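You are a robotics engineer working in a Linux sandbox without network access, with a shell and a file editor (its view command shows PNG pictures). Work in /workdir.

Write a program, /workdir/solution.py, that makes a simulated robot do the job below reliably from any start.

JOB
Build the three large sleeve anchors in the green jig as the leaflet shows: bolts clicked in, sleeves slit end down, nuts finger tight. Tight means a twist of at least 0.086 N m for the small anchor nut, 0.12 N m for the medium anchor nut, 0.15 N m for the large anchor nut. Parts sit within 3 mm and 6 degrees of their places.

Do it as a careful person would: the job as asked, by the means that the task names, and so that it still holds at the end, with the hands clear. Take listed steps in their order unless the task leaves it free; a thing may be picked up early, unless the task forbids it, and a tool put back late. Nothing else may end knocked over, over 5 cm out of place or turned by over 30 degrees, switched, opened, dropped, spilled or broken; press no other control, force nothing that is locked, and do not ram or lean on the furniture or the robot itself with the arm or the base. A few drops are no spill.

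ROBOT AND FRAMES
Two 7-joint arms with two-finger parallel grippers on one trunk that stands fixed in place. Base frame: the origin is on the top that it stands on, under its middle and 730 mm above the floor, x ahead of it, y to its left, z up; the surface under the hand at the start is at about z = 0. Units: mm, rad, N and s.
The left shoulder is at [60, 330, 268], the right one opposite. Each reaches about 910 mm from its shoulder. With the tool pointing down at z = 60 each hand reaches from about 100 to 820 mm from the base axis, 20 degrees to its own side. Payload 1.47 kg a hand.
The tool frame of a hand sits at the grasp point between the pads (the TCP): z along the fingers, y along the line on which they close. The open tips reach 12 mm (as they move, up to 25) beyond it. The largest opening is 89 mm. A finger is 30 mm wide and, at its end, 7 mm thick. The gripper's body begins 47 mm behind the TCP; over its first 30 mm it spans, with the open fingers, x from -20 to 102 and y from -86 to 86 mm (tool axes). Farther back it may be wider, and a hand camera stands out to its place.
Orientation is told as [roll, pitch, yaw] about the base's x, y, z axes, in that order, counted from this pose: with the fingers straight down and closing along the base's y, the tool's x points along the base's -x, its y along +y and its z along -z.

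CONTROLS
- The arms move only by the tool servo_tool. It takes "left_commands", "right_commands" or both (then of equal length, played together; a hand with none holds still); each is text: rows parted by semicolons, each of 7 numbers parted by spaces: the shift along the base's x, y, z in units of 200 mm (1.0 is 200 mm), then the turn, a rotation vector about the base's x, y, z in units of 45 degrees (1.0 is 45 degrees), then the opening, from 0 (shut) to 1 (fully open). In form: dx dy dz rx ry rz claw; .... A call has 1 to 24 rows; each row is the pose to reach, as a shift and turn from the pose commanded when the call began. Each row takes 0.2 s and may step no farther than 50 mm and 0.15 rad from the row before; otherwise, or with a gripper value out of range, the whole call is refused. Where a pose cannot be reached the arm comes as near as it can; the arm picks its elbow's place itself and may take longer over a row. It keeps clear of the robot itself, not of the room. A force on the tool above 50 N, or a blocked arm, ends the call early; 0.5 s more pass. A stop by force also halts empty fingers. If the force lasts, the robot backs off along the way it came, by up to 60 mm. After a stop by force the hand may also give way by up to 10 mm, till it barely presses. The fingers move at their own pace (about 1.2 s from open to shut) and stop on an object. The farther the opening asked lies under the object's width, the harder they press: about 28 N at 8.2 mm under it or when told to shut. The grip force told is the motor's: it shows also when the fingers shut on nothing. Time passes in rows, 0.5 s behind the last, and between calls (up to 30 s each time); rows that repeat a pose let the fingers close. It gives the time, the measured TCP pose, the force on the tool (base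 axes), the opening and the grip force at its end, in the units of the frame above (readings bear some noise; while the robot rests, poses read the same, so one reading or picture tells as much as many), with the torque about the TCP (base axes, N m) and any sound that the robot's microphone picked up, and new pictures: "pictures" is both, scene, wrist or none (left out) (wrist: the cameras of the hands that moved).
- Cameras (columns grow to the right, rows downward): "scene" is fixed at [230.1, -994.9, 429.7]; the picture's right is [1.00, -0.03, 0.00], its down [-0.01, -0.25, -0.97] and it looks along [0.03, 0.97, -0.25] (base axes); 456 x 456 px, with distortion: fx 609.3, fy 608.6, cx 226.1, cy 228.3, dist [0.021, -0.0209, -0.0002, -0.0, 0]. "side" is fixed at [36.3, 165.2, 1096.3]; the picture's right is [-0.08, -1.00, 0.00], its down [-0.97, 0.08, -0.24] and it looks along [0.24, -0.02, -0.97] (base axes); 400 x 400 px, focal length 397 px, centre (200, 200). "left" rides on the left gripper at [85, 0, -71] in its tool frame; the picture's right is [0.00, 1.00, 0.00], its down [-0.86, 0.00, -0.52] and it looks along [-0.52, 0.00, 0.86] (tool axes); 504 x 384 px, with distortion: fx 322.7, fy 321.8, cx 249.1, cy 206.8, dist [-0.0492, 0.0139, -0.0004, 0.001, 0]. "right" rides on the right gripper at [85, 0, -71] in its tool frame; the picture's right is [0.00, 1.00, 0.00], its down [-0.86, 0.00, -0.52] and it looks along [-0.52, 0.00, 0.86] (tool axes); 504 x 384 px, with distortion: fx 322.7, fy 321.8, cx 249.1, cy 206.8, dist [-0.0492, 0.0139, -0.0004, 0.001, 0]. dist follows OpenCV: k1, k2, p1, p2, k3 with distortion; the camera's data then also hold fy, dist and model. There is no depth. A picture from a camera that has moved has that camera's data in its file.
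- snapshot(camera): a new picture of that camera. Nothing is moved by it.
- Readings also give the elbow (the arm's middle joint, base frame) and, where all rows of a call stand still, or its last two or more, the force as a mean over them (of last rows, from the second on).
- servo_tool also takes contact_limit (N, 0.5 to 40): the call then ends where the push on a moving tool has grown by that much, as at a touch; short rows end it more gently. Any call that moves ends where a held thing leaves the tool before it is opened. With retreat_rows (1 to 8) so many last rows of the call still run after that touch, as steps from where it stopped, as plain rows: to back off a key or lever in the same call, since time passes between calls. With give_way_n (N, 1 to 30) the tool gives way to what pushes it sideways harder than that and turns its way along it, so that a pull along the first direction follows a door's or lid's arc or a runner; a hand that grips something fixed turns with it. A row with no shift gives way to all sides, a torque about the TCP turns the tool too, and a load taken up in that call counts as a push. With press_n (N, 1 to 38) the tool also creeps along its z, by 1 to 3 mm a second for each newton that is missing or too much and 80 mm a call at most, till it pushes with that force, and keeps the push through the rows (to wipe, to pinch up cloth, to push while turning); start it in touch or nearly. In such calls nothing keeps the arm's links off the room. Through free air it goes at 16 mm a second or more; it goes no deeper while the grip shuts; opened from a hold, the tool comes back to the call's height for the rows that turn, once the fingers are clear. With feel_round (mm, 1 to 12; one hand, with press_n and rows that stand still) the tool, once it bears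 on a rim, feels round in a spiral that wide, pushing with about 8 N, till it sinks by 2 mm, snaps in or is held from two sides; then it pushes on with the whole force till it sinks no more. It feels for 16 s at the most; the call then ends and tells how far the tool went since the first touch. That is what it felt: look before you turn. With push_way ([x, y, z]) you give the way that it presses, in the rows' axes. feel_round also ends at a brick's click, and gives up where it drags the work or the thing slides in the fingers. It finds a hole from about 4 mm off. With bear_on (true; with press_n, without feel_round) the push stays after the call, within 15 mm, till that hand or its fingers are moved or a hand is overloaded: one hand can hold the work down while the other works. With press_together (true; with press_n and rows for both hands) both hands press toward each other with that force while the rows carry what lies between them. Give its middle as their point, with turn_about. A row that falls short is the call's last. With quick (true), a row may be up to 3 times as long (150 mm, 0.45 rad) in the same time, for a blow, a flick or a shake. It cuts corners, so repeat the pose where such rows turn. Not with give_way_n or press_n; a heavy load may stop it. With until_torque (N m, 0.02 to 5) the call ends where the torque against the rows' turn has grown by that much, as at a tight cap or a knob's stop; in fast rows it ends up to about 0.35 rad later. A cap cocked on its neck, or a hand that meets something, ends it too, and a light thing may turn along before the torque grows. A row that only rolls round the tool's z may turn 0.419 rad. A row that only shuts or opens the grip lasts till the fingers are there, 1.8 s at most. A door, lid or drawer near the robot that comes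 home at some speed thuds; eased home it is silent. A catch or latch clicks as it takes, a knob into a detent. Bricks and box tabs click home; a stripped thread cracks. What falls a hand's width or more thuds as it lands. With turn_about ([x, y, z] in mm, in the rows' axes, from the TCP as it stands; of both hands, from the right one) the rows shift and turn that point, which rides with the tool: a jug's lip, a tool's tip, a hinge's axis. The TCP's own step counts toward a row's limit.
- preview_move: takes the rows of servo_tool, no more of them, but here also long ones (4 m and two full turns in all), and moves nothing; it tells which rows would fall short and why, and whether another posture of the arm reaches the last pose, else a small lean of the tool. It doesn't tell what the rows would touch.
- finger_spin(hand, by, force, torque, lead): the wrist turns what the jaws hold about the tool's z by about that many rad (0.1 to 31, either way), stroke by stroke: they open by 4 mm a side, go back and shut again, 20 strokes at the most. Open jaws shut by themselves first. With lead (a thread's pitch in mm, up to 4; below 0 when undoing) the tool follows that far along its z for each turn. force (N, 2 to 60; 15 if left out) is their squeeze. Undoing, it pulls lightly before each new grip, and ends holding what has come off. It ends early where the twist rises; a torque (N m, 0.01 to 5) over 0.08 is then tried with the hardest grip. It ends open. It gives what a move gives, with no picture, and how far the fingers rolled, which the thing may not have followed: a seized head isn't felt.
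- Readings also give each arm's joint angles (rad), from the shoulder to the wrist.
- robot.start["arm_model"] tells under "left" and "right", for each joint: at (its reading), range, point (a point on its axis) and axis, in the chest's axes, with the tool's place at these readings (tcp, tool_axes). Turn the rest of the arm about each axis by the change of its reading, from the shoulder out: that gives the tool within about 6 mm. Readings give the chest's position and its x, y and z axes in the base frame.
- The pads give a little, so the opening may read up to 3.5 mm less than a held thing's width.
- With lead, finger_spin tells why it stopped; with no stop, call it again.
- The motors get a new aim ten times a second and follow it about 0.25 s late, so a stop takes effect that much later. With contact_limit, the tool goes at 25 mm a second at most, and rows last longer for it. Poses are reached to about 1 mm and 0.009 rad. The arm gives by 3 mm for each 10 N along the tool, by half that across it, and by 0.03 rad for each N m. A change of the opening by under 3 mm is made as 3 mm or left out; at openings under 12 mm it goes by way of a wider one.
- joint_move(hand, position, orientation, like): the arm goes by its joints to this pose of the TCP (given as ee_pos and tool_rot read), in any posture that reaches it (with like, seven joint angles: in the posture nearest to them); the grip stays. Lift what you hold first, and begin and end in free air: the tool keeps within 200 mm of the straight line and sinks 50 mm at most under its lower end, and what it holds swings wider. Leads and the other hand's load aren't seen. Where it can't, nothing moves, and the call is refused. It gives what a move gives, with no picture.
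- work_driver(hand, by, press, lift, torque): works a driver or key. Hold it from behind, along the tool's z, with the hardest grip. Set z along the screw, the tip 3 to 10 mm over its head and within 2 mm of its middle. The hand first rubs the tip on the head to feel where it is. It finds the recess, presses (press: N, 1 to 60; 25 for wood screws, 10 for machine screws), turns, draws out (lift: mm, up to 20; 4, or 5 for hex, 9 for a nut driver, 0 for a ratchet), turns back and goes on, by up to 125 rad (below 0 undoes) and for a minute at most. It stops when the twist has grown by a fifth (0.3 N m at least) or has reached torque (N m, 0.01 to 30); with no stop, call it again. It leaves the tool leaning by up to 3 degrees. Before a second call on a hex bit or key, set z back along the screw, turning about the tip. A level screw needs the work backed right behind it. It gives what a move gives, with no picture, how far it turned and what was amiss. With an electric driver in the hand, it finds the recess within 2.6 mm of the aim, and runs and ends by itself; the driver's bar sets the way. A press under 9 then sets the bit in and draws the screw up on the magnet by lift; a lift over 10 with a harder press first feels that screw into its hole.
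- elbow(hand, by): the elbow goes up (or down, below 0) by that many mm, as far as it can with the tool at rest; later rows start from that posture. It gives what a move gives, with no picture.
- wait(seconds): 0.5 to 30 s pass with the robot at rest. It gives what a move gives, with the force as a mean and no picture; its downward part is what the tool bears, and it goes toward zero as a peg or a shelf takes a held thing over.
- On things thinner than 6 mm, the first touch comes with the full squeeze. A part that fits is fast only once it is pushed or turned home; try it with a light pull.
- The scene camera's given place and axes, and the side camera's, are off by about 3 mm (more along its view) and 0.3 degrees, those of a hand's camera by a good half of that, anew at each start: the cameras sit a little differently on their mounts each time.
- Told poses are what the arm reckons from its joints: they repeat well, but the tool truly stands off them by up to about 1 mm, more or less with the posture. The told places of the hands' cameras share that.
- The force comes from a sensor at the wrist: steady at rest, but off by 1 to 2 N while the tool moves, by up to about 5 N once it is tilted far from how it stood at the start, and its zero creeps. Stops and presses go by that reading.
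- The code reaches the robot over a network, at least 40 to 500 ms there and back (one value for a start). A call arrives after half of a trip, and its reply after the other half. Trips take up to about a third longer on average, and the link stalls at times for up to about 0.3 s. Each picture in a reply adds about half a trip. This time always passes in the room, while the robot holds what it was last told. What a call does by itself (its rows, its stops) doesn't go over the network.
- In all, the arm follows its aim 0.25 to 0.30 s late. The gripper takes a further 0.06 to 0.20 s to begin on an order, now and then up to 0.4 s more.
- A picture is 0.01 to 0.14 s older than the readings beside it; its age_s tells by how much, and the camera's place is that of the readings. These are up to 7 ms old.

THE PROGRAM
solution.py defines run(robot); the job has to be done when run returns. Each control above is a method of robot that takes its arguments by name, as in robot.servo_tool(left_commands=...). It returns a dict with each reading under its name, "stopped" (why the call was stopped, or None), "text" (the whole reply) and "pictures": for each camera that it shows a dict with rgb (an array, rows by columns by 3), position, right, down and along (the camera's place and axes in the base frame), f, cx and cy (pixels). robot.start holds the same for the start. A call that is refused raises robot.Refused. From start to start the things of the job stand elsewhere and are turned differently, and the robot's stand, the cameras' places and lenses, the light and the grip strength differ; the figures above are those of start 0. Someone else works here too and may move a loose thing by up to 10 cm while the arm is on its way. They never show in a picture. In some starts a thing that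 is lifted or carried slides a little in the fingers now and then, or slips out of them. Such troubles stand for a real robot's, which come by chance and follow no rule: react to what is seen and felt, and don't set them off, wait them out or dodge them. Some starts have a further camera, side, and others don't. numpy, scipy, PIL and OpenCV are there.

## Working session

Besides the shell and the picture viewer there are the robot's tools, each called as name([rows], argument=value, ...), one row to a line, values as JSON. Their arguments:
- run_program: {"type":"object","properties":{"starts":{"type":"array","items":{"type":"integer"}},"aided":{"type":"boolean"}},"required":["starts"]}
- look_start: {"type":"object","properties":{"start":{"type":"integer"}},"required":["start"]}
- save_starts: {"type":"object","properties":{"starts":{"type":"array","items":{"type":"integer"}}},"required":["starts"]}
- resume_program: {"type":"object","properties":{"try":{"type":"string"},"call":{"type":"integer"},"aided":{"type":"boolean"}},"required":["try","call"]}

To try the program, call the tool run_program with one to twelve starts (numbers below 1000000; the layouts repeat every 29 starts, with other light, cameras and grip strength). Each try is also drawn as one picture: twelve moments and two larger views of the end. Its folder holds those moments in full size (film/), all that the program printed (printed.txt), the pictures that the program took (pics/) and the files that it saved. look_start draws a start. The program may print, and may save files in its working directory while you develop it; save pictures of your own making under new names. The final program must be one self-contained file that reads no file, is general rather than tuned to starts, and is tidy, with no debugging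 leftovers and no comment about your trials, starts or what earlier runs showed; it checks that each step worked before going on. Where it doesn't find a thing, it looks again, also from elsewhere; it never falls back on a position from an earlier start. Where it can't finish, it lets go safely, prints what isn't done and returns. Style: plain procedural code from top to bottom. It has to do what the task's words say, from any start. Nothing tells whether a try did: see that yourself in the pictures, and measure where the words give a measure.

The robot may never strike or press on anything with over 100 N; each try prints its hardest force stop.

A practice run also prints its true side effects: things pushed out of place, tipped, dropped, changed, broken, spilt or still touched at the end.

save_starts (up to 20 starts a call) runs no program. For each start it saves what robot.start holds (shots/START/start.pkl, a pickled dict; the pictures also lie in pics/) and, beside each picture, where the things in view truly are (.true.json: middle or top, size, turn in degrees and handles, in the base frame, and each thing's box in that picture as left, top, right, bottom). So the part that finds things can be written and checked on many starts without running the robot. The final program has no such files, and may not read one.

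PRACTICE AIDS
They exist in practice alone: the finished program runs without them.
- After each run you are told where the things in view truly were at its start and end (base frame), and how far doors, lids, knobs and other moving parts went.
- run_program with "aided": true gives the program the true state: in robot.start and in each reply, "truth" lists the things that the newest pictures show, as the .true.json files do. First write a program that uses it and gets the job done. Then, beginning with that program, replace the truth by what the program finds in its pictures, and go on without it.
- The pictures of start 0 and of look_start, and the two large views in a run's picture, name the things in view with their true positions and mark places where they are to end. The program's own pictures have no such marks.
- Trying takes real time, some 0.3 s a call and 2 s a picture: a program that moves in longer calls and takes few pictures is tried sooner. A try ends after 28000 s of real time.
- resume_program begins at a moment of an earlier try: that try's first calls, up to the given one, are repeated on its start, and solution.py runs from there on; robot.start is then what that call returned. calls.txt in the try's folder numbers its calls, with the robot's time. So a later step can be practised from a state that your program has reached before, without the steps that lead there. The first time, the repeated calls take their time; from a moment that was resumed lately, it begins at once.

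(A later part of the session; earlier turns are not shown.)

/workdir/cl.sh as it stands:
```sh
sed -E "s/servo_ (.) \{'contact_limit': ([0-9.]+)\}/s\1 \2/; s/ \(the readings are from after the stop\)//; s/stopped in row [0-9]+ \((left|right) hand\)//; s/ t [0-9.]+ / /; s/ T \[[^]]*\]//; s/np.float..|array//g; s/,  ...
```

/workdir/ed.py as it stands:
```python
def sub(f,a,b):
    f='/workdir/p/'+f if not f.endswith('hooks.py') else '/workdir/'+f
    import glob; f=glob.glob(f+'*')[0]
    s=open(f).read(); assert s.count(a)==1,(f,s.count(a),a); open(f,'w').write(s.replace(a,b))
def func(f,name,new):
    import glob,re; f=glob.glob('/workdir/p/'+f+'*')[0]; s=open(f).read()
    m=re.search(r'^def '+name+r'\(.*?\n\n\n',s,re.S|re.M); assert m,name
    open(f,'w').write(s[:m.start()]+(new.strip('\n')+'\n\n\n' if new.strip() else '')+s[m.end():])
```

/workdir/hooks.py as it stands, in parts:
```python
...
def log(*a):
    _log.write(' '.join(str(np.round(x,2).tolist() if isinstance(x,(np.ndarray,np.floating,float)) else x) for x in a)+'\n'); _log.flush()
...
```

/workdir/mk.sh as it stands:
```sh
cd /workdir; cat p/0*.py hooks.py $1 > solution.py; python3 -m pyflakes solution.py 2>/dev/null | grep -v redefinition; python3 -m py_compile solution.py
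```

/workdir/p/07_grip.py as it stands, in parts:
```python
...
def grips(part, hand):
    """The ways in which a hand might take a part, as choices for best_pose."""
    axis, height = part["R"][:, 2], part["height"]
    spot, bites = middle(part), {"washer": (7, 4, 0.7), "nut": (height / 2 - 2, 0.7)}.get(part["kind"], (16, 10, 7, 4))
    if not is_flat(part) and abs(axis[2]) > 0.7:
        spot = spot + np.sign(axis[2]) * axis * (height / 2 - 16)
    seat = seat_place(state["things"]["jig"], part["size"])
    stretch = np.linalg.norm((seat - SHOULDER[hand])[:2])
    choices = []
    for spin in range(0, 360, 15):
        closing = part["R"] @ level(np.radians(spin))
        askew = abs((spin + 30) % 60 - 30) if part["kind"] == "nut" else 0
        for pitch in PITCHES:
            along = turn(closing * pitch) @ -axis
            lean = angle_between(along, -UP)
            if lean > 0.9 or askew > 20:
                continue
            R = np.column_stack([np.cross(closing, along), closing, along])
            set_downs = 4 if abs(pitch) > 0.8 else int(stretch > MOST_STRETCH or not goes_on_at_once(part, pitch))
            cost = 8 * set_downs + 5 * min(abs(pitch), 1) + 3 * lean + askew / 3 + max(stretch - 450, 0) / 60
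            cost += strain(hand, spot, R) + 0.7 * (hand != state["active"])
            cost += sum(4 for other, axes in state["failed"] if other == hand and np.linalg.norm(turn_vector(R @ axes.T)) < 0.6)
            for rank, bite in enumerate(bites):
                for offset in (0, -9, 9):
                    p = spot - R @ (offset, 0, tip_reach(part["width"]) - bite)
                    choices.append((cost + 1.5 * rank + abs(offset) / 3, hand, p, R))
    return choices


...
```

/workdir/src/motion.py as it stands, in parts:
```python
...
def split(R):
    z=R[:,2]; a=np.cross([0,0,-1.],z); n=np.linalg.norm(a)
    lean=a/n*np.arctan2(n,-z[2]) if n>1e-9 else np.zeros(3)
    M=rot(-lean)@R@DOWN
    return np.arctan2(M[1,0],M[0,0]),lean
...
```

```bash
cd /workdir && python3 - <<'E'
from ed import *
sub('07','(16, 10, 7, 4))','(16, 10, 7, 4, 1.5))')
E
sh mk.sh
cat > ev.py <<'E'
# condensed view of runs' logs
import sys,re,glob
for d in sorted(sum((glob.glob(f'/workdir/runs/{a}*') for a in sys.argv[1:]),[]),key=lambda d:(d.split('_')[0],int(d.split('start')[1]))):
    out=[]; last=None
    for l in open(d+'/log.txt'):
        w=l.split()
        if not w: continue
        if w[0]=='==':
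            n=w[1][0]+w[2][0]; out.append(' |'+n if n!=last else '+'); last=n
        elif w[0]=='stock':
            n=len(re.findall(r'(bolt|sleeve|washer|nut):',l)); out.append(f'S{n}')
        elif 'LOST' in l: out.append(' LOST')
        elif w[0] in('NO','MISSED','caught','binds','Traceback'): out.append(' '+w[0])
        elif l.startswith('set down'): out.append(' down')
        elif w[0]=='hold':
            m=re.search(r'\[(.*?), (.*?)\] (\S+) (\S+)',l)
            if float(m[4])>float(m[3])+0.12: out.append(f' slid({m[1]},{m[2]})')
        elif w[0]=='push':
            out.append(f" p{float(w[2]):.0f}{'*' if w[1]=='True' else ''}")
        elif w[0]=='sits':
            if float(w[-1])<0.55: out.append(' sits'+w[-1])
        elif w[0]=='TRAVEL': out.append(' TF')
        elif w[0]=='REFUSED': out.append(' REF')
        elif w[0]=='END': out.append(' END%d'%l.count("',"))
        if 'left the tool' in l: out.append(' SLIP')
        m=re.search(r'limit at (\d+)',l)
        if m: out.append(f' !{m[1]}N')
    print(d.split('/')[-1],''.join(out))
E
```

```text
(no output)
```

run_program(starts=[2,6,7,8,13,15,18,19,20,25])

```text
start 2: the program ran to its end; ended at 1374 s after 474 calls; force stops 0; side effects: none; picture: runs/017_start2/film.png
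truly, at the start (base frame, mm): small slit sleeve middle [97.0, 189.0, 29.0], turned 144.0 degrees; small anchor washer middle [263.0, -444.0, 19.0], turned -94.0 degrees; medium slit sleeve middle [188.0, 282.0, 35.0], turned -31.0 degrees; medium anchor washer middle [273.0, -312.0, 19.0], turned -94.0 degrees; large slit sleeve middle [190.0, 16.0, 41.0], turned -128.0 degrees; large anchor washer middle [268.0, -378.0, 19.0], turned -94.0 degrees; small cone bolt middle [344.0, 133.0, 54.0], turned -93.0 degrees; small anchor nut middle [150.0, -535.0, 5.0], turned 98.0 degrees; medium cone bolt middle [349.0, 243.0, 62.0], turned -93.0 degrees; medium anchor nut middle [228.0, -259.0, 11.0], turned -90.0 degrees; large cone bolt middle [346.0, 188.0, 69.0], turned -93.0 degrees; large anchor nut middle [174.0, -79.0, 8.0], turned 6.0 degrees; sleeve anchor leaflet middle [518.0, 51.0, 133.0], turned -87.0 degrees; bolt and sleeve board middle [311.0, 190.0, 15.0], turned -93.0 degrees; nut and washer board middle [233.0, -375.0, 11.0], turned -94.0 degrees
truly, at the end (base frame, mm): small slit sleeve middle [290.0, 5.0, 61.0], turned 175.0 degrees; small anchor washer middle [290.0, 6.0, 92.0], turned -5.0 degrees; medium slit sleeve middle [290.0, -80.0, 67.0], turned -1.0 degrees; medium anchor washer middle [290.0, -80.0, 104.0], turned -49.0 degrees; large slit sleeve middle [290.0, -165.0, 73.0], turned -173.0 degrees; large anchor washer middle [290.0, -164.0, 116.0], turned -47.0 degrees; small cone bolt middle [290.0, 5.0, 59.0], turned -118.0 degrees; small anchor nut middle [290.0, 5.0, 98.0], turned -119.0 degrees; medium cone bolt middle [290.0, -80.0, 67.0], turned -137.0 degrees; medium anchor nut middle [290.0, -80.0, 111.0], turned -178.0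 degrees; large cone bolt middle [290.0, -165.0, 74.0], turned -138.0 degrees; large anchor nut middle [290.0, -165.0, 125.0], turned -94.0 degrees

start 6: the program ran to its end; ended at 1273 s after 440 calls; force stops 0; side effects: none; picture: runs/017_start6/film.png
truly, at the start (base frame, mm): small slit sleeve middle [199.0, 382.0, 29.0], turned 74.0 degrees; small anchor washer middle [206.0, -148.0, 19.0], turned -108.0 degrees; medium slit sleeve middle [439.0, 497.0, 10.0], turned -112.0 degrees; medium anchor washer middle [248.0, -23.0, 19.0], turned -108.0 degrees; large slit sleeve middle [368.0, 304.0, 41.0], turned -26.0 degrees; large anchor washer middle [227.0, -86.0, 19.0], turned -108.0 degrees; small cone bolt middle [354.0, 486.0, 54.0], turned -108.0 degrees; small anchor nut middle [340.0, 62.0, 5.0], turned -134.0 degrees; medium cone bolt middle [388.0, 591.0, 62.0], turned -108.0 degrees; medium anchor nut middle [197.0, 88.0, 6.0], turned -121.0 degrees; large cone bolt middle [371.0, 538.0, 69.0], turned -108.0 degrees; large anchor nut middle [413.0, -157.0, 8.0], turned 37.0 degrees; sleeve anchor leaflet middle [566.0, 191.0, 133.0], turned -95.0 degrees; bolt and sleeve board middle [338.0, 549.0, 15.0], turned -108.0 degrees; nut and washer board middle [194.0, -75.0, 11.0], turned -108.0 degrees
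truly, at the end (base frame, mm): small slit sleeve middle [290.0, 305.0, 61.0], turned 59.0 degrees; small anchor washer middle [290.0, 305.0, 92.0], turned -43.0 degrees; medium slit sleeve middle [289.0, 220.0, 67.0], turned -60.0 degrees; medium anchor washer middle [290.0, 220.0, 104.0], turned -78.0 degrees; large slit sleeve middle [290.0, 135.0, 73.0], turned -72.0 degrees; large anchor washer middle [290.0, 135.0, 116.0], turned -78.0 degrees; small cone bolt middle [290.0, 305.0, 59.0], turned -139.0 degrees; small anchor nut middle [290.0, 305.0, 98.0], turned -57.0 degrees; medium cone bolt middle [290.0, 220.0, 67.0], turned 177.0 degrees; medium anchor nut middle [290.0, 220.0, 111.0], turned -130.0 degrees; large cone bolt middle [290.0, 135.0, 74.0], turned 177.0 degrees; large anchor nut middle [290.0, 135.0, 125.0], turned 11.0 degrees

start 7: the program ran to its end; ended at 1313 s after 494 calls; force stops 0; side effects: none; picture: runs/017_start7/film.png
truly, at the start (base frame, mm): small slit sleeve middle [114.0, 177.0, 29.0], turned 155.0 degrees; small anchor washer middle [345.0, -226.0, 19.0], turned -90.0 degrees; medium slit sleeve middle [449.0, 453.0, 35.0], turned -8.0 degrees; medium anchor washer middle [345.0, -94.0, 19.0], turned -90.0 degrees; large slit sleeve middle [190.0, 166.0, 41.0], turned 73.0 degrees; large anchor washer middle [345.0, -160.0, 19.0], turned -90.0 degrees; small cone bolt middle [345.0, 345.0, 54.0], turned -90.0 degrees; small anchor nut middle [516.0, -61.0, 5.0], turned -102.0 degrees; medium cone bolt middle [345.0, 455.0, 62.0], turned -90.0 degrees; medium anchor nut middle [189.0, -76.0, 6.0], turned -166.0 degrees; large cone bolt middle [345.0, 400.0, 69.0], turned -90.0 degrees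; large anchor nut middle [125.0, -212.0, 8.0], turned -80.0 degrees; sleeve anchor leaflet middle [550.0, 186.0, 133.0], turned -95.0 degrees; nut and washer board middle [310.0, -160.0, 11.0], turned -90.0 degrees; bolt and sleeve board middle [310.0, 400.0, 15.0], turned -90.0 degrees
truly, at the end (base frame, mm): small slit sleeve middle [291.0, 205.0, 61.0], turned -145.0 degrees; small anchor washer middle [290.0, 205.0, 92.0], turned -60.0 degrees; medium slit sleeve middle [290.0, 121.0, 67.0], turned -66.0 degrees; medium anchor washer middle [291.0, 120.0, 104.0], turned -75.0 degrees; large slit sleeve middle [290.0, 35.0, 73.0], turned 73.0 degrees; large anchor washer middle [290.0, 35.0, 116.0], turned -60.0 degrees; small cone bolt middle [290.0, 205.0, 59.0], turned -120.0 degrees; small anchor nut middle [516.0, -61.0, 5.0], turned -102.0 degrees; medium cone bolt middle [290.0, 120.0, 67.0], turned -166.0 degrees; medium anchor nut middle [290.0, 120.0, 111.0], turned -143.0 degrees; large cone bolt middle [290.0, 35.0, 74.0], turned -148.0 degrees; large anchor nut middle [290.0, 35.0, 125.0], turned -131.0 degrees; nut and washer board middle [310.0, -160.0, 11.0], turned -90.0 degrees; sleeve anchor leaflet middle [550.0, 186.0, 133.0], turned -95.0 degrees
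Stopped: the small nut could not be put in its place. Not done: small nut

start 8: the program ran to its end; ended at 1518 s after 486 calls; force stops 0; side effects: none; picture: runs/017_start8/film.png
truly, at the start (base frame, mm): small slit sleeve middle [473.0, 428.0, 29.0], turned -78.0 degrees; small anchor washer middle [289.0, -121.0, 19.0], turned -54.0 degrees; medium slit sleeve middle [240.0, 370.0, 10.0], turned -112.0 degrees; medium anchor washer middle [211.0, -14.0, 19.0], turned -54.0 degrees; large slit sleeve middle [213.0, 332.0, 41.0], turned 27.0 degrees; large anchor washer middle [250.0, -67.0, 19.0], turned -54.0 degrees; small cone bolt middle [262.0, 488.0, 54.0], turned -69.0 degrees; small anchor nut middle [369.0, 112.0, 5.0], turned 5.0 degrees; medium cone bolt middle [222.0, 590.0, 62.0], turned -69.0 degrees; medium anchor nut middle [175.0, 15.0, 12.0], turned 121.0 degrees; large cone bolt middle [242.0, 539.0, 69.0], turned -69.0 degrees; large anchor nut middle [394.0, -199.0, 8.0], turned 27.0 degrees; sleeve anchor leaflet middle [555.0, 114.0, 133.0], turned -88.0 degrees; nut and washer board middle [222.0, -88.0, 11.0], turned -54.0 degrees; bolt and sleeve board middle [210.0, 526.0, 15.0], turned -69.0 degrees
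truly, at the end (base frame, mm): small slit sleeve middle [290.0, 305.0, 61.0], turned -94.0 degrees; small anchor washer middle [290.0, 305.0, 92.0], turned 6.0 degrees; medium slit sleeve middle [290.0, 220.0, 67.0], turned -159.0 degrees; medium anchor washer middle [290.0, 220.0, 104.0], turned -21.0 degrees; large slit sleeve middle [290.0, 135.0, 73.0], turned -32.0 degrees; large anchor washer middle [289.0, 135.0, 116.0], turned -39.0 degrees; small cone bolt middle [290.0, 305.0, 59.0], turned -99.0 degrees; small anchor nut middle [290.0, 305.0, 98.0], turned 178.0 degrees; medium cone bolt middle [290.0, 220.0, 67.0], turned -150.0 degrees; medium anchor nut middle [290.0, 220.0, 111.0], turned 167.0 degrees; large cone bolt middle [290.0, 135.0, 74.0], turned -167.0 degrees; large anchor nut middle [290.0, 135.0, 125.0], turned 96.0 degrees

start 13: the program ran to its end; ended at 1341 s after 480 calls; force stops 0; side effects: none; picture: runs/017_start13/film.png
truly, at the start (base frame, mm): small slit sleeve middle [427.0, 174.0, 29.0], turned 65.0 degrees; small anchor washer middle [407.0, -459.0, 19.0], turned -78.0 degrees; medium slit sleeve middle [287.0, 338.0, 35.0], turned -12.0 degrees; medium anchor washer middle [380.0, -329.0, 19.0], turned -78.0 degrees; large slit sleeve middle [329.0, 195.0, 12.0], turned 77.0 degrees; large anchor washer middle [394.0, -394.0, 19.0], turned -78.0 degrees; small cone bolt middle [211.0, 80.0, 54.0], turned -105.0 degrees; small anchor nut middle [412.0, -119.0, 5.0], turned 74.0 degrees; medium cone bolt middle [240.0, 186.0, 62.0], turned -105.0 degrees; medium anchor nut middle [428.0, -328.0, 11.0], turned -118.0 degrees; large cone bolt middle [225.0, 133.0, 69.0], turned -105.0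 degrees; large anchor nut middle [169.0, -382.0, 8.0], turned -169.0 degrees; sleeve anchor leaflet middle [574.0, -78.0, 133.0], turned -89.0 degrees; nut and washer board middle [359.0, -401.0, 11.0], turned -78.0 degrees; bolt and sleeve board middle [192.0, 142.0, 15.0], turned -105.0 degrees
truly, at the end (base frame, mm): small slit sleeve middle [290.0, 5.0, 61.0], turned 66.0 degrees; small anchor washer middle [291.0, 5.0, 92.0], turned -3.0 degrees; medium slit sleeve middle [290.0, -80.0, 67.0], turned -71.0 degrees; medium anchor washer middle [291.0, -80.0, 104.0], turned -32.0 degrees; large slit sleeve middle [290.0, -165.0, 73.0], turned -42.0 degrees; large anchor washer middle [291.0, -164.0, 116.0], turned -33.0 degrees; small cone bolt middle [290.0, 5.0, 59.0], turned -97.0 degrees; small anchor nut middle [290.0, 5.0, 98.0], turned 65.0 degrees; medium cone bolt middle [290.0, -80.0, 67.0], turned -135.0 degrees; medium anchor nut middle [290.0, -80.0, 111.0], turned 63.0 degrees; large cone bolt middle [290.0, -165.0, 74.0], turned -152.0 degrees; large anchor nut middle [290.0, -165.0, 125.0], turned -154.0 degrees

start 15: the program ran to its end; ended at 1277 s after 458 calls; force stops 0; side effects: none; picture: runs/017_start15/film.png
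truly, at the start (base frame, mm): small slit sleeve middle [346.0, 565.0, 29.0], turned -18.0 degrees; small anchor washer middle [323.0, -18.0, 19.0], turned -96.0 degrees; medium slit sleeve middle [88.0, 526.0, 10.0], turned -77.0 degrees; medium anchor washer middle [335.0, 113.0, 19.0], turned -96.0 degrees; large slit sleeve middle [424.0, 595.0, 41.0], turned 101.0 degrees; large anchor washer middle [329.0, 47.0, 19.0], turned -96.0 degrees; small cone bolt middle [236.0, 546.0, 54.0], turned -73.0 degrees; small anchor nut middle [349.0, 267.0, 5.0], turned -56.0 degrees; medium cone bolt middle [204.0, 651.0, 62.0], turned -73.0 degrees; medium anchor nut middle [496.0, 92.0, 6.0], turned 94.0 degrees; large cone bolt middle [220.0, 598.0, 69.0], turned -73.0 degrees; large anchor nut middle [454.0, -80.0, 8.0], turned -169.0 degrees; nut and washer board middle [294.0, 51.0, 11.0], turned -96.0 degrees; bolt and sleeve board middle [186.0, 588.0, 15.0], turned -73.0 degrees; sleeve anchor leaflet middle [570.0, 338.0, 133.0], turned -93.0 degrees
truly, at the end (base frame, mm): small slit sleeve middle [290.0, 405.0, 61.0], turned -48.0 degrees; small anchor washer middle [290.0, 406.0, 92.0], turned -39.0 degrees; medium slit sleeve middle [290.0, 320.0, 67.0], turned -145.0 degrees; medium anchor washer middle [290.0, 320.0, 104.0], turned -52.0 degrees; large slit sleeve middle [290.0, 235.0, 73.0], turned 56.0 degrees; large anchor washer middle [291.0, 235.0, 116.0], turned -65.0 degrees; small cone bolt middle [290.0, 405.0, 59.0], turned -104.0 degrees; small anchor nut middle [290.0, 405.0, 98.0], turned 71.0 degrees; medium cone bolt middle [290.0, 320.0, 67.0], turned -133.0 degrees; medium anchor nut middle [290.0, 320.0, 111.0], turned 146.0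 degrees; large cone bolt middle [290.0, 235.0, 74.0], turned -138.0 degrees; large anchor nut middle [290.0, 235.0, 125.0], turned 130.0 degrees

start 18: the program ran to its end; ended at 1370 s after 473 calls; force stops 0; side effects: none; picture: runs/017_start18/film.png
truly, at the start (base frame, mm): small slit sleeve middle [270.0, 461.0, 8.0], turned -19.0 degrees; small anchor washer middle [345.0, -326.0, 19.0], turned -90.0 degrees; medium slit sleeve middle [395.0, 26.0, 35.0], turned -33.0 degrees; medium anchor washer middle [345.0, -194.0, 19.0], turned -90.0 degrees; large slit sleeve middle [369.0, 330.0, 41.0], turned -112.0 degrees; large anchor washer middle [345.0, -260.0, 19.0], turned -90.0 degrees; small cone bolt middle [232.0, 273.0, 54.0], turned -108.0 degrees; small anchor nut middle [373.0, -104.0, 5.0], turned 71.0 degrees; medium cone bolt middle [267.0, 378.0, 62.0], turned -108.0 degrees; medium anchor nut middle [283.0, -427.0, 6.0], turned -152.0 degrees; large cone bolt middle [249.0, 326.0, 69.0], turned -108.0 degrees; large anchor nut middle [179.0, -176.0, 8.0], turned -54.0 degrees; sleeve anchor leaflet middle [564.0, 76.0, 133.0], turned -84.0 degrees; nut and washer board middle [310.0, -260.0, 11.0], turned -90.0 degrees; bolt and sleeve board middle [216.0, 337.0, 15.0], turned -108.0 degrees
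truly, at the end (base frame, mm): small slit sleeve middle [290.0, 105.0, 61.0], turned -106.0 degrees; small anchor washer middle [289.0, 105.0, 92.0], turned -30.0 degrees; medium slit sleeve middle [290.0, 21.0, 67.0], turned -48.0 degrees; medium anchor washer middle [290.0, 20.0, 104.0], turned -60.0 degrees; large slit sleeve middle [290.0, -65.0, 73.0], turned -168.0 degrees; large anchor washer middle [290.0, -65.0, 116.0], turned -60.0 degrees; small cone bolt middle [290.0, 105.0, 59.0], turned -142.0 degrees; small anchor nut middle [290.0, 105.0, 98.0], turned -178.0 degrees; medium cone bolt middle [290.0, 20.0, 67.0], turned 176.0 degrees; medium anchor nut middle [290.0, 20.0, 111.0], turned -102.0 degrees; large cone bolt middle [290.0, -65.0, 74.0], turned -168.0 degrees; large anchor nut middle [290.0, -65.0, 125.0], turned 79.0 degrees

start 19: the program ran to its end; ended at 640 s after 338 calls; force stops 0; side effects: none; picture: runs/017_start19/film.png
truly, at the start (base frame, mm): small slit sleeve middle [217.0, 259.0, 8.0], turned -93.0 degrees; small anchor washer middle [290.0, -351.0, 19.0], turned -79.0 degrees; medium slit sleeve middle [378.0, 131.0, 35.0], turned 136.0 degrees; medium anchor washer middle [266.0, -221.0, 19.0], turned -79.0 degrees; large slit sleeve middle [144.0, -1.0, 41.0], turned 109.0 degrees; large anchor washer middle [278.0, -286.0, 19.0], turned -79.0 degrees; small cone bolt middle [358.0, 270.0, 54.0], turned -94.0 degrees; small anchor nut middle [437.0, 3.0, 5.0], turned -156.0 degrees; medium cone bolt middle [366.0, 379.0, 62.0], turned -94.0 degrees; medium anchor nut middle [376.0, -1.0, 6.0], turned -150.0 degrees; large cone bolt middle [362.0, 324.0, 69.0], turned -94.0 degrees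; large anchor nut middle [390.0, -210.0, 8.0], turned 20.0 degrees; sleeve anchor leaflet middle [597.0, -6.0, 133.0], turned -85.0 degrees; bolt and sleeve board middle [327.0, 327.0, 15.0], turned -94.0 degrees; nut and washer board middle [244.0, -293.0, 11.0], turned -79.0 degrees
truly, at the end (base frame, mm): small slit sleeve middle [180.0, 341.0, 8.0], turned 158.0 degrees; small anchor washer middle [290.0, -351.0, 19.0], turned -79.0 degrees; medium slit sleeve middle [290.0, 20.0, 67.0], turned 105.0 degrees; medium anchor washer middle [266.0, -221.0, 19.0], turned -79.0 degrees; large slit sleeve middle [290.0, -65.0, 73.0], turned 64.0 degrees; large anchor washer middle [278.0, -286.0, 19.0], turned -79.0 degrees; small cone bolt middle [290.0, 105.0, 59.0], turned -124.0 degrees; small anchor nut middle [437.0, 3.0, 5.0], turned -156.0 degrees; medium cone bolt middle [290.0, 20.0, 67.0], turned -169.0 degrees; medium anchor nut middle [376.0, -1.0, 6.0], turned -150.0 degrees; large cone bolt middle [290.0, -65.0, 74.0], turned -161.0 degrees; large anchor nut middle [390.0, -210.0, 8.0], turned 20.0 degrees; bolt and sleeve board middle [326.0, 327.0, 15.0], turned -94.0 degrees
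Stopped: the small sleeve could not be put in its place. Not done: small sleeve, large washer, medium washer, small washer, large nut, medium nut, small nut

start 20: the program ran to its end; ended at 1542 s after 556 calls; force stops 0; side effects: none; picture: runs/017_start20/film.png
truly, at the start (base frame, mm): small slit sleeve middle [406.0, 128.0, 29.0], turned -156.0 degrees; small anchor washer middle [289.0, -358.0, 19.0], turned -79.0 degrees; medium slit sleeve middle [225.0, 299.0, 44.0], turned 134.0 degrees; medium anchor washer middle [264.0, -229.0, 19.0], turned -79.0 degrees; large slit sleeve middle [196.0, 50.0, 41.0], turned 78.0 degrees; large anchor washer middle [276.0, -293.0, 19.0], turned -79.0 degrees; small cone bolt middle [319.0, 256.0, 54.0], turned -95.0 degrees; small anchor nut middle [419.0, -28.0, 5.0], turned 16.0 degrees; medium cone bolt middle [328.0, 365.0, 62.0], turned -95.0 degrees; medium anchor nut middle [148.0, -223.0, 12.0], turned 46.0 degrees; large cone bolt middle [323.0, 311.0, 69.0], turned -95.0 degrees; large anchor nut middle [99.0, 8.0, 8.0], turned -146.0 degrees; sleeve anchor leaflet middle [571.0, 48.0, 133.0], turned -98.0 degrees; nut and washer board middle [242.0, -300.0, 11.0], turned -79.0 degrees; bolt and sleeve board middle [289.0, 314.0, 15.0], turned -95.0 degrees
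truly, at the end (base frame, mm): small slit sleeve middle [290.0, 105.0, 61.0], turned -155.0 degrees; small anchor washer middle [290.0, 105.0, 92.0], turned -20.0 degrees; medium slit sleeve middle [290.0, 20.0, 67.0], turned 90.0 degrees; medium anchor washer middle [290.0, 20.0, 104.0], turned -48.0 degrees; large slit sleeve middle [290.0, -65.0, 73.0], turned 77.0 degrees; large anchor washer middle [291.0, -65.0, 116.0], turned -50.0 degrees; small cone bolt middle [290.0, 105.0, 59.0], turned -120.0 degrees; small anchor nut middle [290.0, 105.0, 98.0], turned -169.0 degrees; medium cone bolt middle [290.0, 20.0, 67.0], turned -170.0 degrees; medium anchor nut middle [290.0, 20.0, 111.0], turned -105.0 degrees; large cone bolt middle [290.0, -65.0, 74.0], turned -160.0 degrees; large anchor nut middle [290.0, -65.0, 125.0], turned -75.0 degrees

start 25: the program ran to its end; ended at 1262 s after 457 calls; force stops 0; side effects: none; picture: runs/017_start25/film.png
truly, at the start (base frame, mm): small slit sleeve middle [306.0, 122.0, 29.0], turned -175.0 degrees; small anchor washer middle [325.0, -262.0, 19.0], turned -89.0 degrees; medium slit sleeve middle [133.0, 46.0, 35.0], turned -48.0 degrees; medium anchor washer middle [324.0, -130.0, 19.0], turned -89.0 degrees; large slit sleeve middle [66.0, 212.0, 41.0], turned -33.0 degrees; large anchor washer middle [325.0, -196.0, 19.0], turned -89.0 degrees; small cone bolt middle [323.0, 320.0, 54.0], turned -85.0 degrees; small anchor nut middle [357.0, -18.0, 5.0], turned 60.0 degrees; medium cone bolt middle [312.0, 429.0, 62.0], turned -85.0 degrees; medium anchor nut middle [166.0, -100.0, 6.0], turned 42.0 degrees; large cone bolt middle [317.0, 375.0, 69.0], turned -85.0 degrees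; large anchor nut middle [182.0, -375.0, 8.0], turned 27.0 degrees; sleeve anchor leaflet middle [533.0, 7.0, 133.0], turned -92.0 degrees; nut and washer board middle [290.0, -196.0, 11.0], turned -89.0 degrees; bolt and sleeve board middle [283.0, 371.0, 15.0], turned -85.0 degrees
truly, at the end (base frame, mm): small slit sleeve middle [240.0, 155.0, 61.0], turned -175.0 degrees; small anchor washer middle [240.0, 155.0, 92.0], turned -30.0 degrees; medium slit sleeve middle [240.0, 70.0, 67.0], turned -153.0 degrees; medium anchor washer middle [240.0, 70.0, 104.0], turned -60.0 degrees; large slit sleeve middle [240.0, -15.0, 73.0], turned -63.0 degrees; large anchor washer middle [240.0, -15.0, 116.0], turned -60.0 degrees; small cone bolt middle [240.0, 155.0, 59.0], turned -129.0 degrees; small anchor nut middle [240.0, 155.0, 98.0], turned 131.0 degrees; medium cone bolt middle [240.0, 70.0, 67.0], turned -159.0 degrees; medium anchor nut middle [240.0, 70.0, 111.0], turned 134.0 degrees; large cone bolt middle [240.0, -15.0, 74.0], turned -160.0 degrees; large anchor nut middle [240.0, -15.0, 125.0], turned -124.0 degrees
```

```bash
cd /workdir; python3 ev.py 017
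```

```text
017_start2 S12 |lb p25 p30* |mb p24* |sb p24* |ls |ms |ss down+ |lw caught |mw |sw |ln |sn |mn down slid(3.5,-2.1)+ END11
017_start6 S12 |lb p20* |mb p12* |sb p16* |ls |ss |ms down+ down+ |lw |mw |sw |ln |mn |sn END11
017_start7 S12 |lb p26* |mb p20* |sb p16* |ls |ms |ss |lw |mw |sw |ln down+ |mn |sn NO+S12++ NO+S12++ NO+S12++ NO END10
017_start8 S12 |lb caught p21* |mb caught p15* |sb caught p18* |ls |ss |ms down+ down+ |lw |mw caught |sw |ln |sn down+ |mn REF TF REF TF REF TF REF TF REF TF REF TF REF TF down+ END11
017_start13 S12 |lb p25 p26* |mb p17* |sb caught p20* |ms |ss |ls REF TF down+ |lw |mw caught |sw |ln down+ |sn |mn down+ slid(1.5,-1.1) END11
017_start15 S12 |lb caught p18* |mb p21* |sb p16* |ls |ss |ms REF TF down+ |lw |mw |sw caught |ln |mn down+ |sn down+ END11
017_start18 S12 |lb p19* |mb p22 p25* |sb p27* |ls |ms |ss down+ REF TF REF TF REF TF REF TF REF TF down+ |lw |mw |sw |ln |mn |sn END11
017_start19 S12 |lb caught p13 p27* |mb p16* |sb p19* |ls |ms |ss LOST+S12++ MISSED+ MISSED+ MISSED+ MISSED+ MISSED+ MISSED+ MISSED END4
017_start20 S12 |lb caught p13* |mb p20* |sb caught p18* |ls |ms |ss |lw |mw |sw |ln LOST+S12+ |sn |mn MISSED+ MISSED+ MISSED+ MISSED+ MISSED+ MISSED+ down slid(4.5,2.4)+ NO+S12+ END11
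017_start25 S12 |lb caught p20* |mb p16* |sb p17* |ls |ms |ss |lw |mw |sw |ln down+ |mn |sn LOST+S12+ END11
```

```bash
cd /workdir && grep -h REFUSED runs/017*/log.txt | cut -c1-330 | sed -E 's/\.[0-9]{3,}//g' | awk 'NR%3==1'; echo; awk '/^== small sleeve/{f=1} f' runs/017_start19/log.txt | sh cl.sh | grep -v " pic\|^stock" | grep -v joint_ | head -32 | cut -c1-170; echo; awk '/^== medium nut/{f=1} f' runs/017_start20/log.txt | sh cl.sh | grep -E "^(refit|grip|MISSED|NO|set|hold)" | head -30 | cut -c1-150; grep -h "^NO" runs/017_start7/log.txt; grep -h -B3 LOST runs/017_start2[05]/log.txt | sh cl.sh | cut -c1-150
```

```text
  REFUSED joint_move [170.0, -84, 179] it found no way there; nothing moved
  REFUSED joint_move [170.0, 24, 108] it found no way there; nothing moved
  REFUSED joint_move [390.0, 104, 108] it found no way there; nothing moved
  REFUSED joint_move [385, 227, 161] it found no way there; nothing moved
  REFUSED joint_move [390.0, 188, 161] it found no way there; nothing moved

== small sleeve
 #220 servo_ r [459.7,-329.7,718.0] [-0.004,0.999,3.142] F [0.7,0.8,-0.2] w 30.5 0.0
refit small sleeve [188.29,258.45,8.03] LOST
== small sleeve
== small sleeve
 #256 servo_ l [259.9,89.5,249.8] [0.0,0.002,1.974] F [-0.3,0.0,0.1] w 29.5 0.2
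refit small sleeve [169.76,313.31,8.81] [168.94,313.02,8.53] -0.0 0.9
== small sleeve
 #262 servo_ r [460.6,-330.1,718.0] [-0.004,0.998,3.136] F [0.5,0.7,-0.4] w 30.5 0.0
refit small sleeve [168.94,313.02,8.53] [169.28,313.95,8.23] -0.02 1.05
grip right [184.31,339.69,31.05] -1.95 [0.05,0.18,-0.0]
 #267 servo_ r [184.8,340.7,60.9] [-0.192,-0.017,-1.951] F [-0.2,-1.0,0.0] w 30.5 0.1
 #268 sr 4.0 [184.1,338.8,45.9] [-0.192,-0.019,-1.944] F [-0.3,-0.9,0.3] w 30.5 0.0
 #269 sr 4.0 [184.0,339.1,44.7] [-0.192,-0.019,-1.944] F [-0.3,-0.8,0.2] w 30.5 0.1 right hand out of reach,approached as far as the arm can: row 4 (row 4: the arm would 
 #270 sr 4.0 [184.0,339.1,44.7] [-0.192,-0.019,-1.944] F [-0.2,-0.7,0.3] w 30.5 0.1 right hand out of reach,approached as far as the arm can: row 2 (row 2: the arm would 
MISSED [-0.31,-0.59,13.65] 30.5
 #271 servo_ r [184.0,339.1,44.7] [-0.192,-0.019,-1.944] F [-0.1,-0.7,0.2] w 30.5 0.0
 #272 servo_ r [184.1,339.7,70.3] [-0.192,-0.021,-1.944] F [-0.4,-1.0,0.2] w 30.5 0.0
== small sleeve
 #273 servo_ r [184.2,339.7,70.7] [-0.19,-0.025,-1.944] F [-0.3,-0.6,0.0] w 30.5 0.1
refit small sleeve [169.28,313.95,8.23] [169.35,314.3,8.34] -0.02 1.06
grip right [184.24,340.13,31.14] -1.94 [0.05,0.19,-0.0]
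 #278 servo_ r [184.7,340.8,61.1] [-0.19,-0.021,-1.943] F [-0.2,-0.9,0.1] w 30.5 0.2
 #279 sr 4.0 [183.6,339.4,46.1] [-0.19,-0.023,-1.941] F [-0.2,-0.6,0.1] w 30.5 0.0
 #280 sr 4.0 [183.7,339.5,46.3] [-0.19,-0.021,-1.942] F [-0.1,-0.8,0.3] w 30.5 0.1 right hand out of reach,approached as far as the arm can: row 3 (row 3: the arm would m
 #281 sr 4.0 [183.6,339.5,46.3] [-0.19,-0.021,-1.94] F [-0.3,-0.8,0.2] w 30.5 0.0 right hand out of reach,approached as far as the arm can: row 2 (row 2: the arm would me
MISSED [-0.64,-0.63,15.16] 30.5
 #282 servo_ r [183.6,339.5,46.3] [-0.19,-0.021,-1.942] F [-0.3,-0.8,0.3] w 30.5 0.1
 #283 servo_ r [184.7,339.3,68.1] [-0.189,-0.023,-1.941] F [-0.2,-0.8,-0.3] w 30.5 0.0
== small sleeve
 #284 servo_ r [184.2,340.4,70.0] [-0.19,-0.021,-1.941] F [-0.2,-0.7,-0.1] w 30.5 0.1
refit small sleeve [169.35,314.3,8.34] [169.09,314.02,8.21] -0.01 1.05

refit medium nut [151.88,-222.67,6.25] [151.12,-222.88,5.98] 0.88 0.91
grip right [140.19,-219.3,36.33] -2.26 [-0.44,-0.09,0.0]
MISSED [0.41,0.6,-0.13] 26.9
refit medium nut [151.12,-222.88,5.98] [151.18,-223.05,5.82] 0.89 0.93
grip right [140.45,-219.49,36.23] -2.27 [-0.44,-0.08,0.0]
MISSED [0.25,0.39,-0.63] 26.9
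refit medium nut [151.18,-223.05,5.82] [150.97,-222.7,5.89] 0.89 0.92
grip right [140.17,-219.27,36.29] -2.25 [-0.44,-0.09,0.0]
MISSED [-0.07,-0.03,0.21] 26.9
refit medium nut [150.97,-222.7,5.89] [151.07,-222.98,5.83] 0.89 0.93
grip right [140.26,-219.37,36.21] -2.23 [-0.45,-0.09,0.0]
MISSED [0.14,0.07,-0.11] 26.3
refit medium nut [151.07,-222.98,5.83] [151.03,-223.46,6.23] 0.89 0.9
grip right [140.95,-220.09,36.89] -2.29 [-0.43,-0.05,0.0]
MISSED [-0.05,-0.41,0.11] 26.9
refit medium nut [151.03,-223.46,6.23] [151.25,-224.15,5.64] 0.89 0.91
grip right [140.96,-221.12,36.26] -2.33 [-0.41,-0.05,0.0]
MISSED [-0.76,-0.08,0.44] 26.9
refit medium nut [151.25,-224.15,5.64] [151.27,-224.2,6.45] 0.9 0.97
grip right [141.54,-219.78,37.09] 0.8 [-0.45,-0.02,0.0]
set down [170.0,11.84,32.13] -1.57 [0.65,-0.0,0.0]
hold medium nut [4.5,2.4] 0.38 0.71 
NO GRIP [170.41,22.17,-5.09] [-0.0,-0.1,0.99]
refit medium nut [170.69,21.8,-0.05] [170.23,22.39,-0.65] 1.0 1.19
grip left [170.23,22.39,26.63] 1.57 [0.0,-0.0,0.0]
hold medium nut [0.0,-1.1] 0.79 0.79 
NO GRIP [517.32, -60.67, -0.46] [-0.11, 0.0, 0.99]
NO GRIP [515.94, -61.01, -0.97] [0.0, 0.0, 1.0]
NO GRIP [515.8, -60.76, -0.9] [0.0, 0.0, 1.0]
NO GRIP [515.76, -60.96, -1.01] [0.0, 0.0, 1.0]
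 #309 joint_ r [235.2,-185.1,226.7] [-0.002,-0.004,1.904] F [-0.9,0.5,-0.8] w 44.5 0.1
 #310 joint_ r [107.4,7.4,68.2] [-0.003,-0.3,-3.07] F [-0.8,0.0,-0.3] w 44.5 0.1
 pic 70 large nut
refit large nut [100.35,7.34,-0.1] LOST
--
 pic 82 small nut
 #393 joint_ l [356.6,-18.8,60.1] [-0.002,-0.002,1.576] F [0.1,0.0,-0.1] w 32.9 0.2
 pic 83 small nut
refit small nut [356.75,-18.98,0.24] LOST
```

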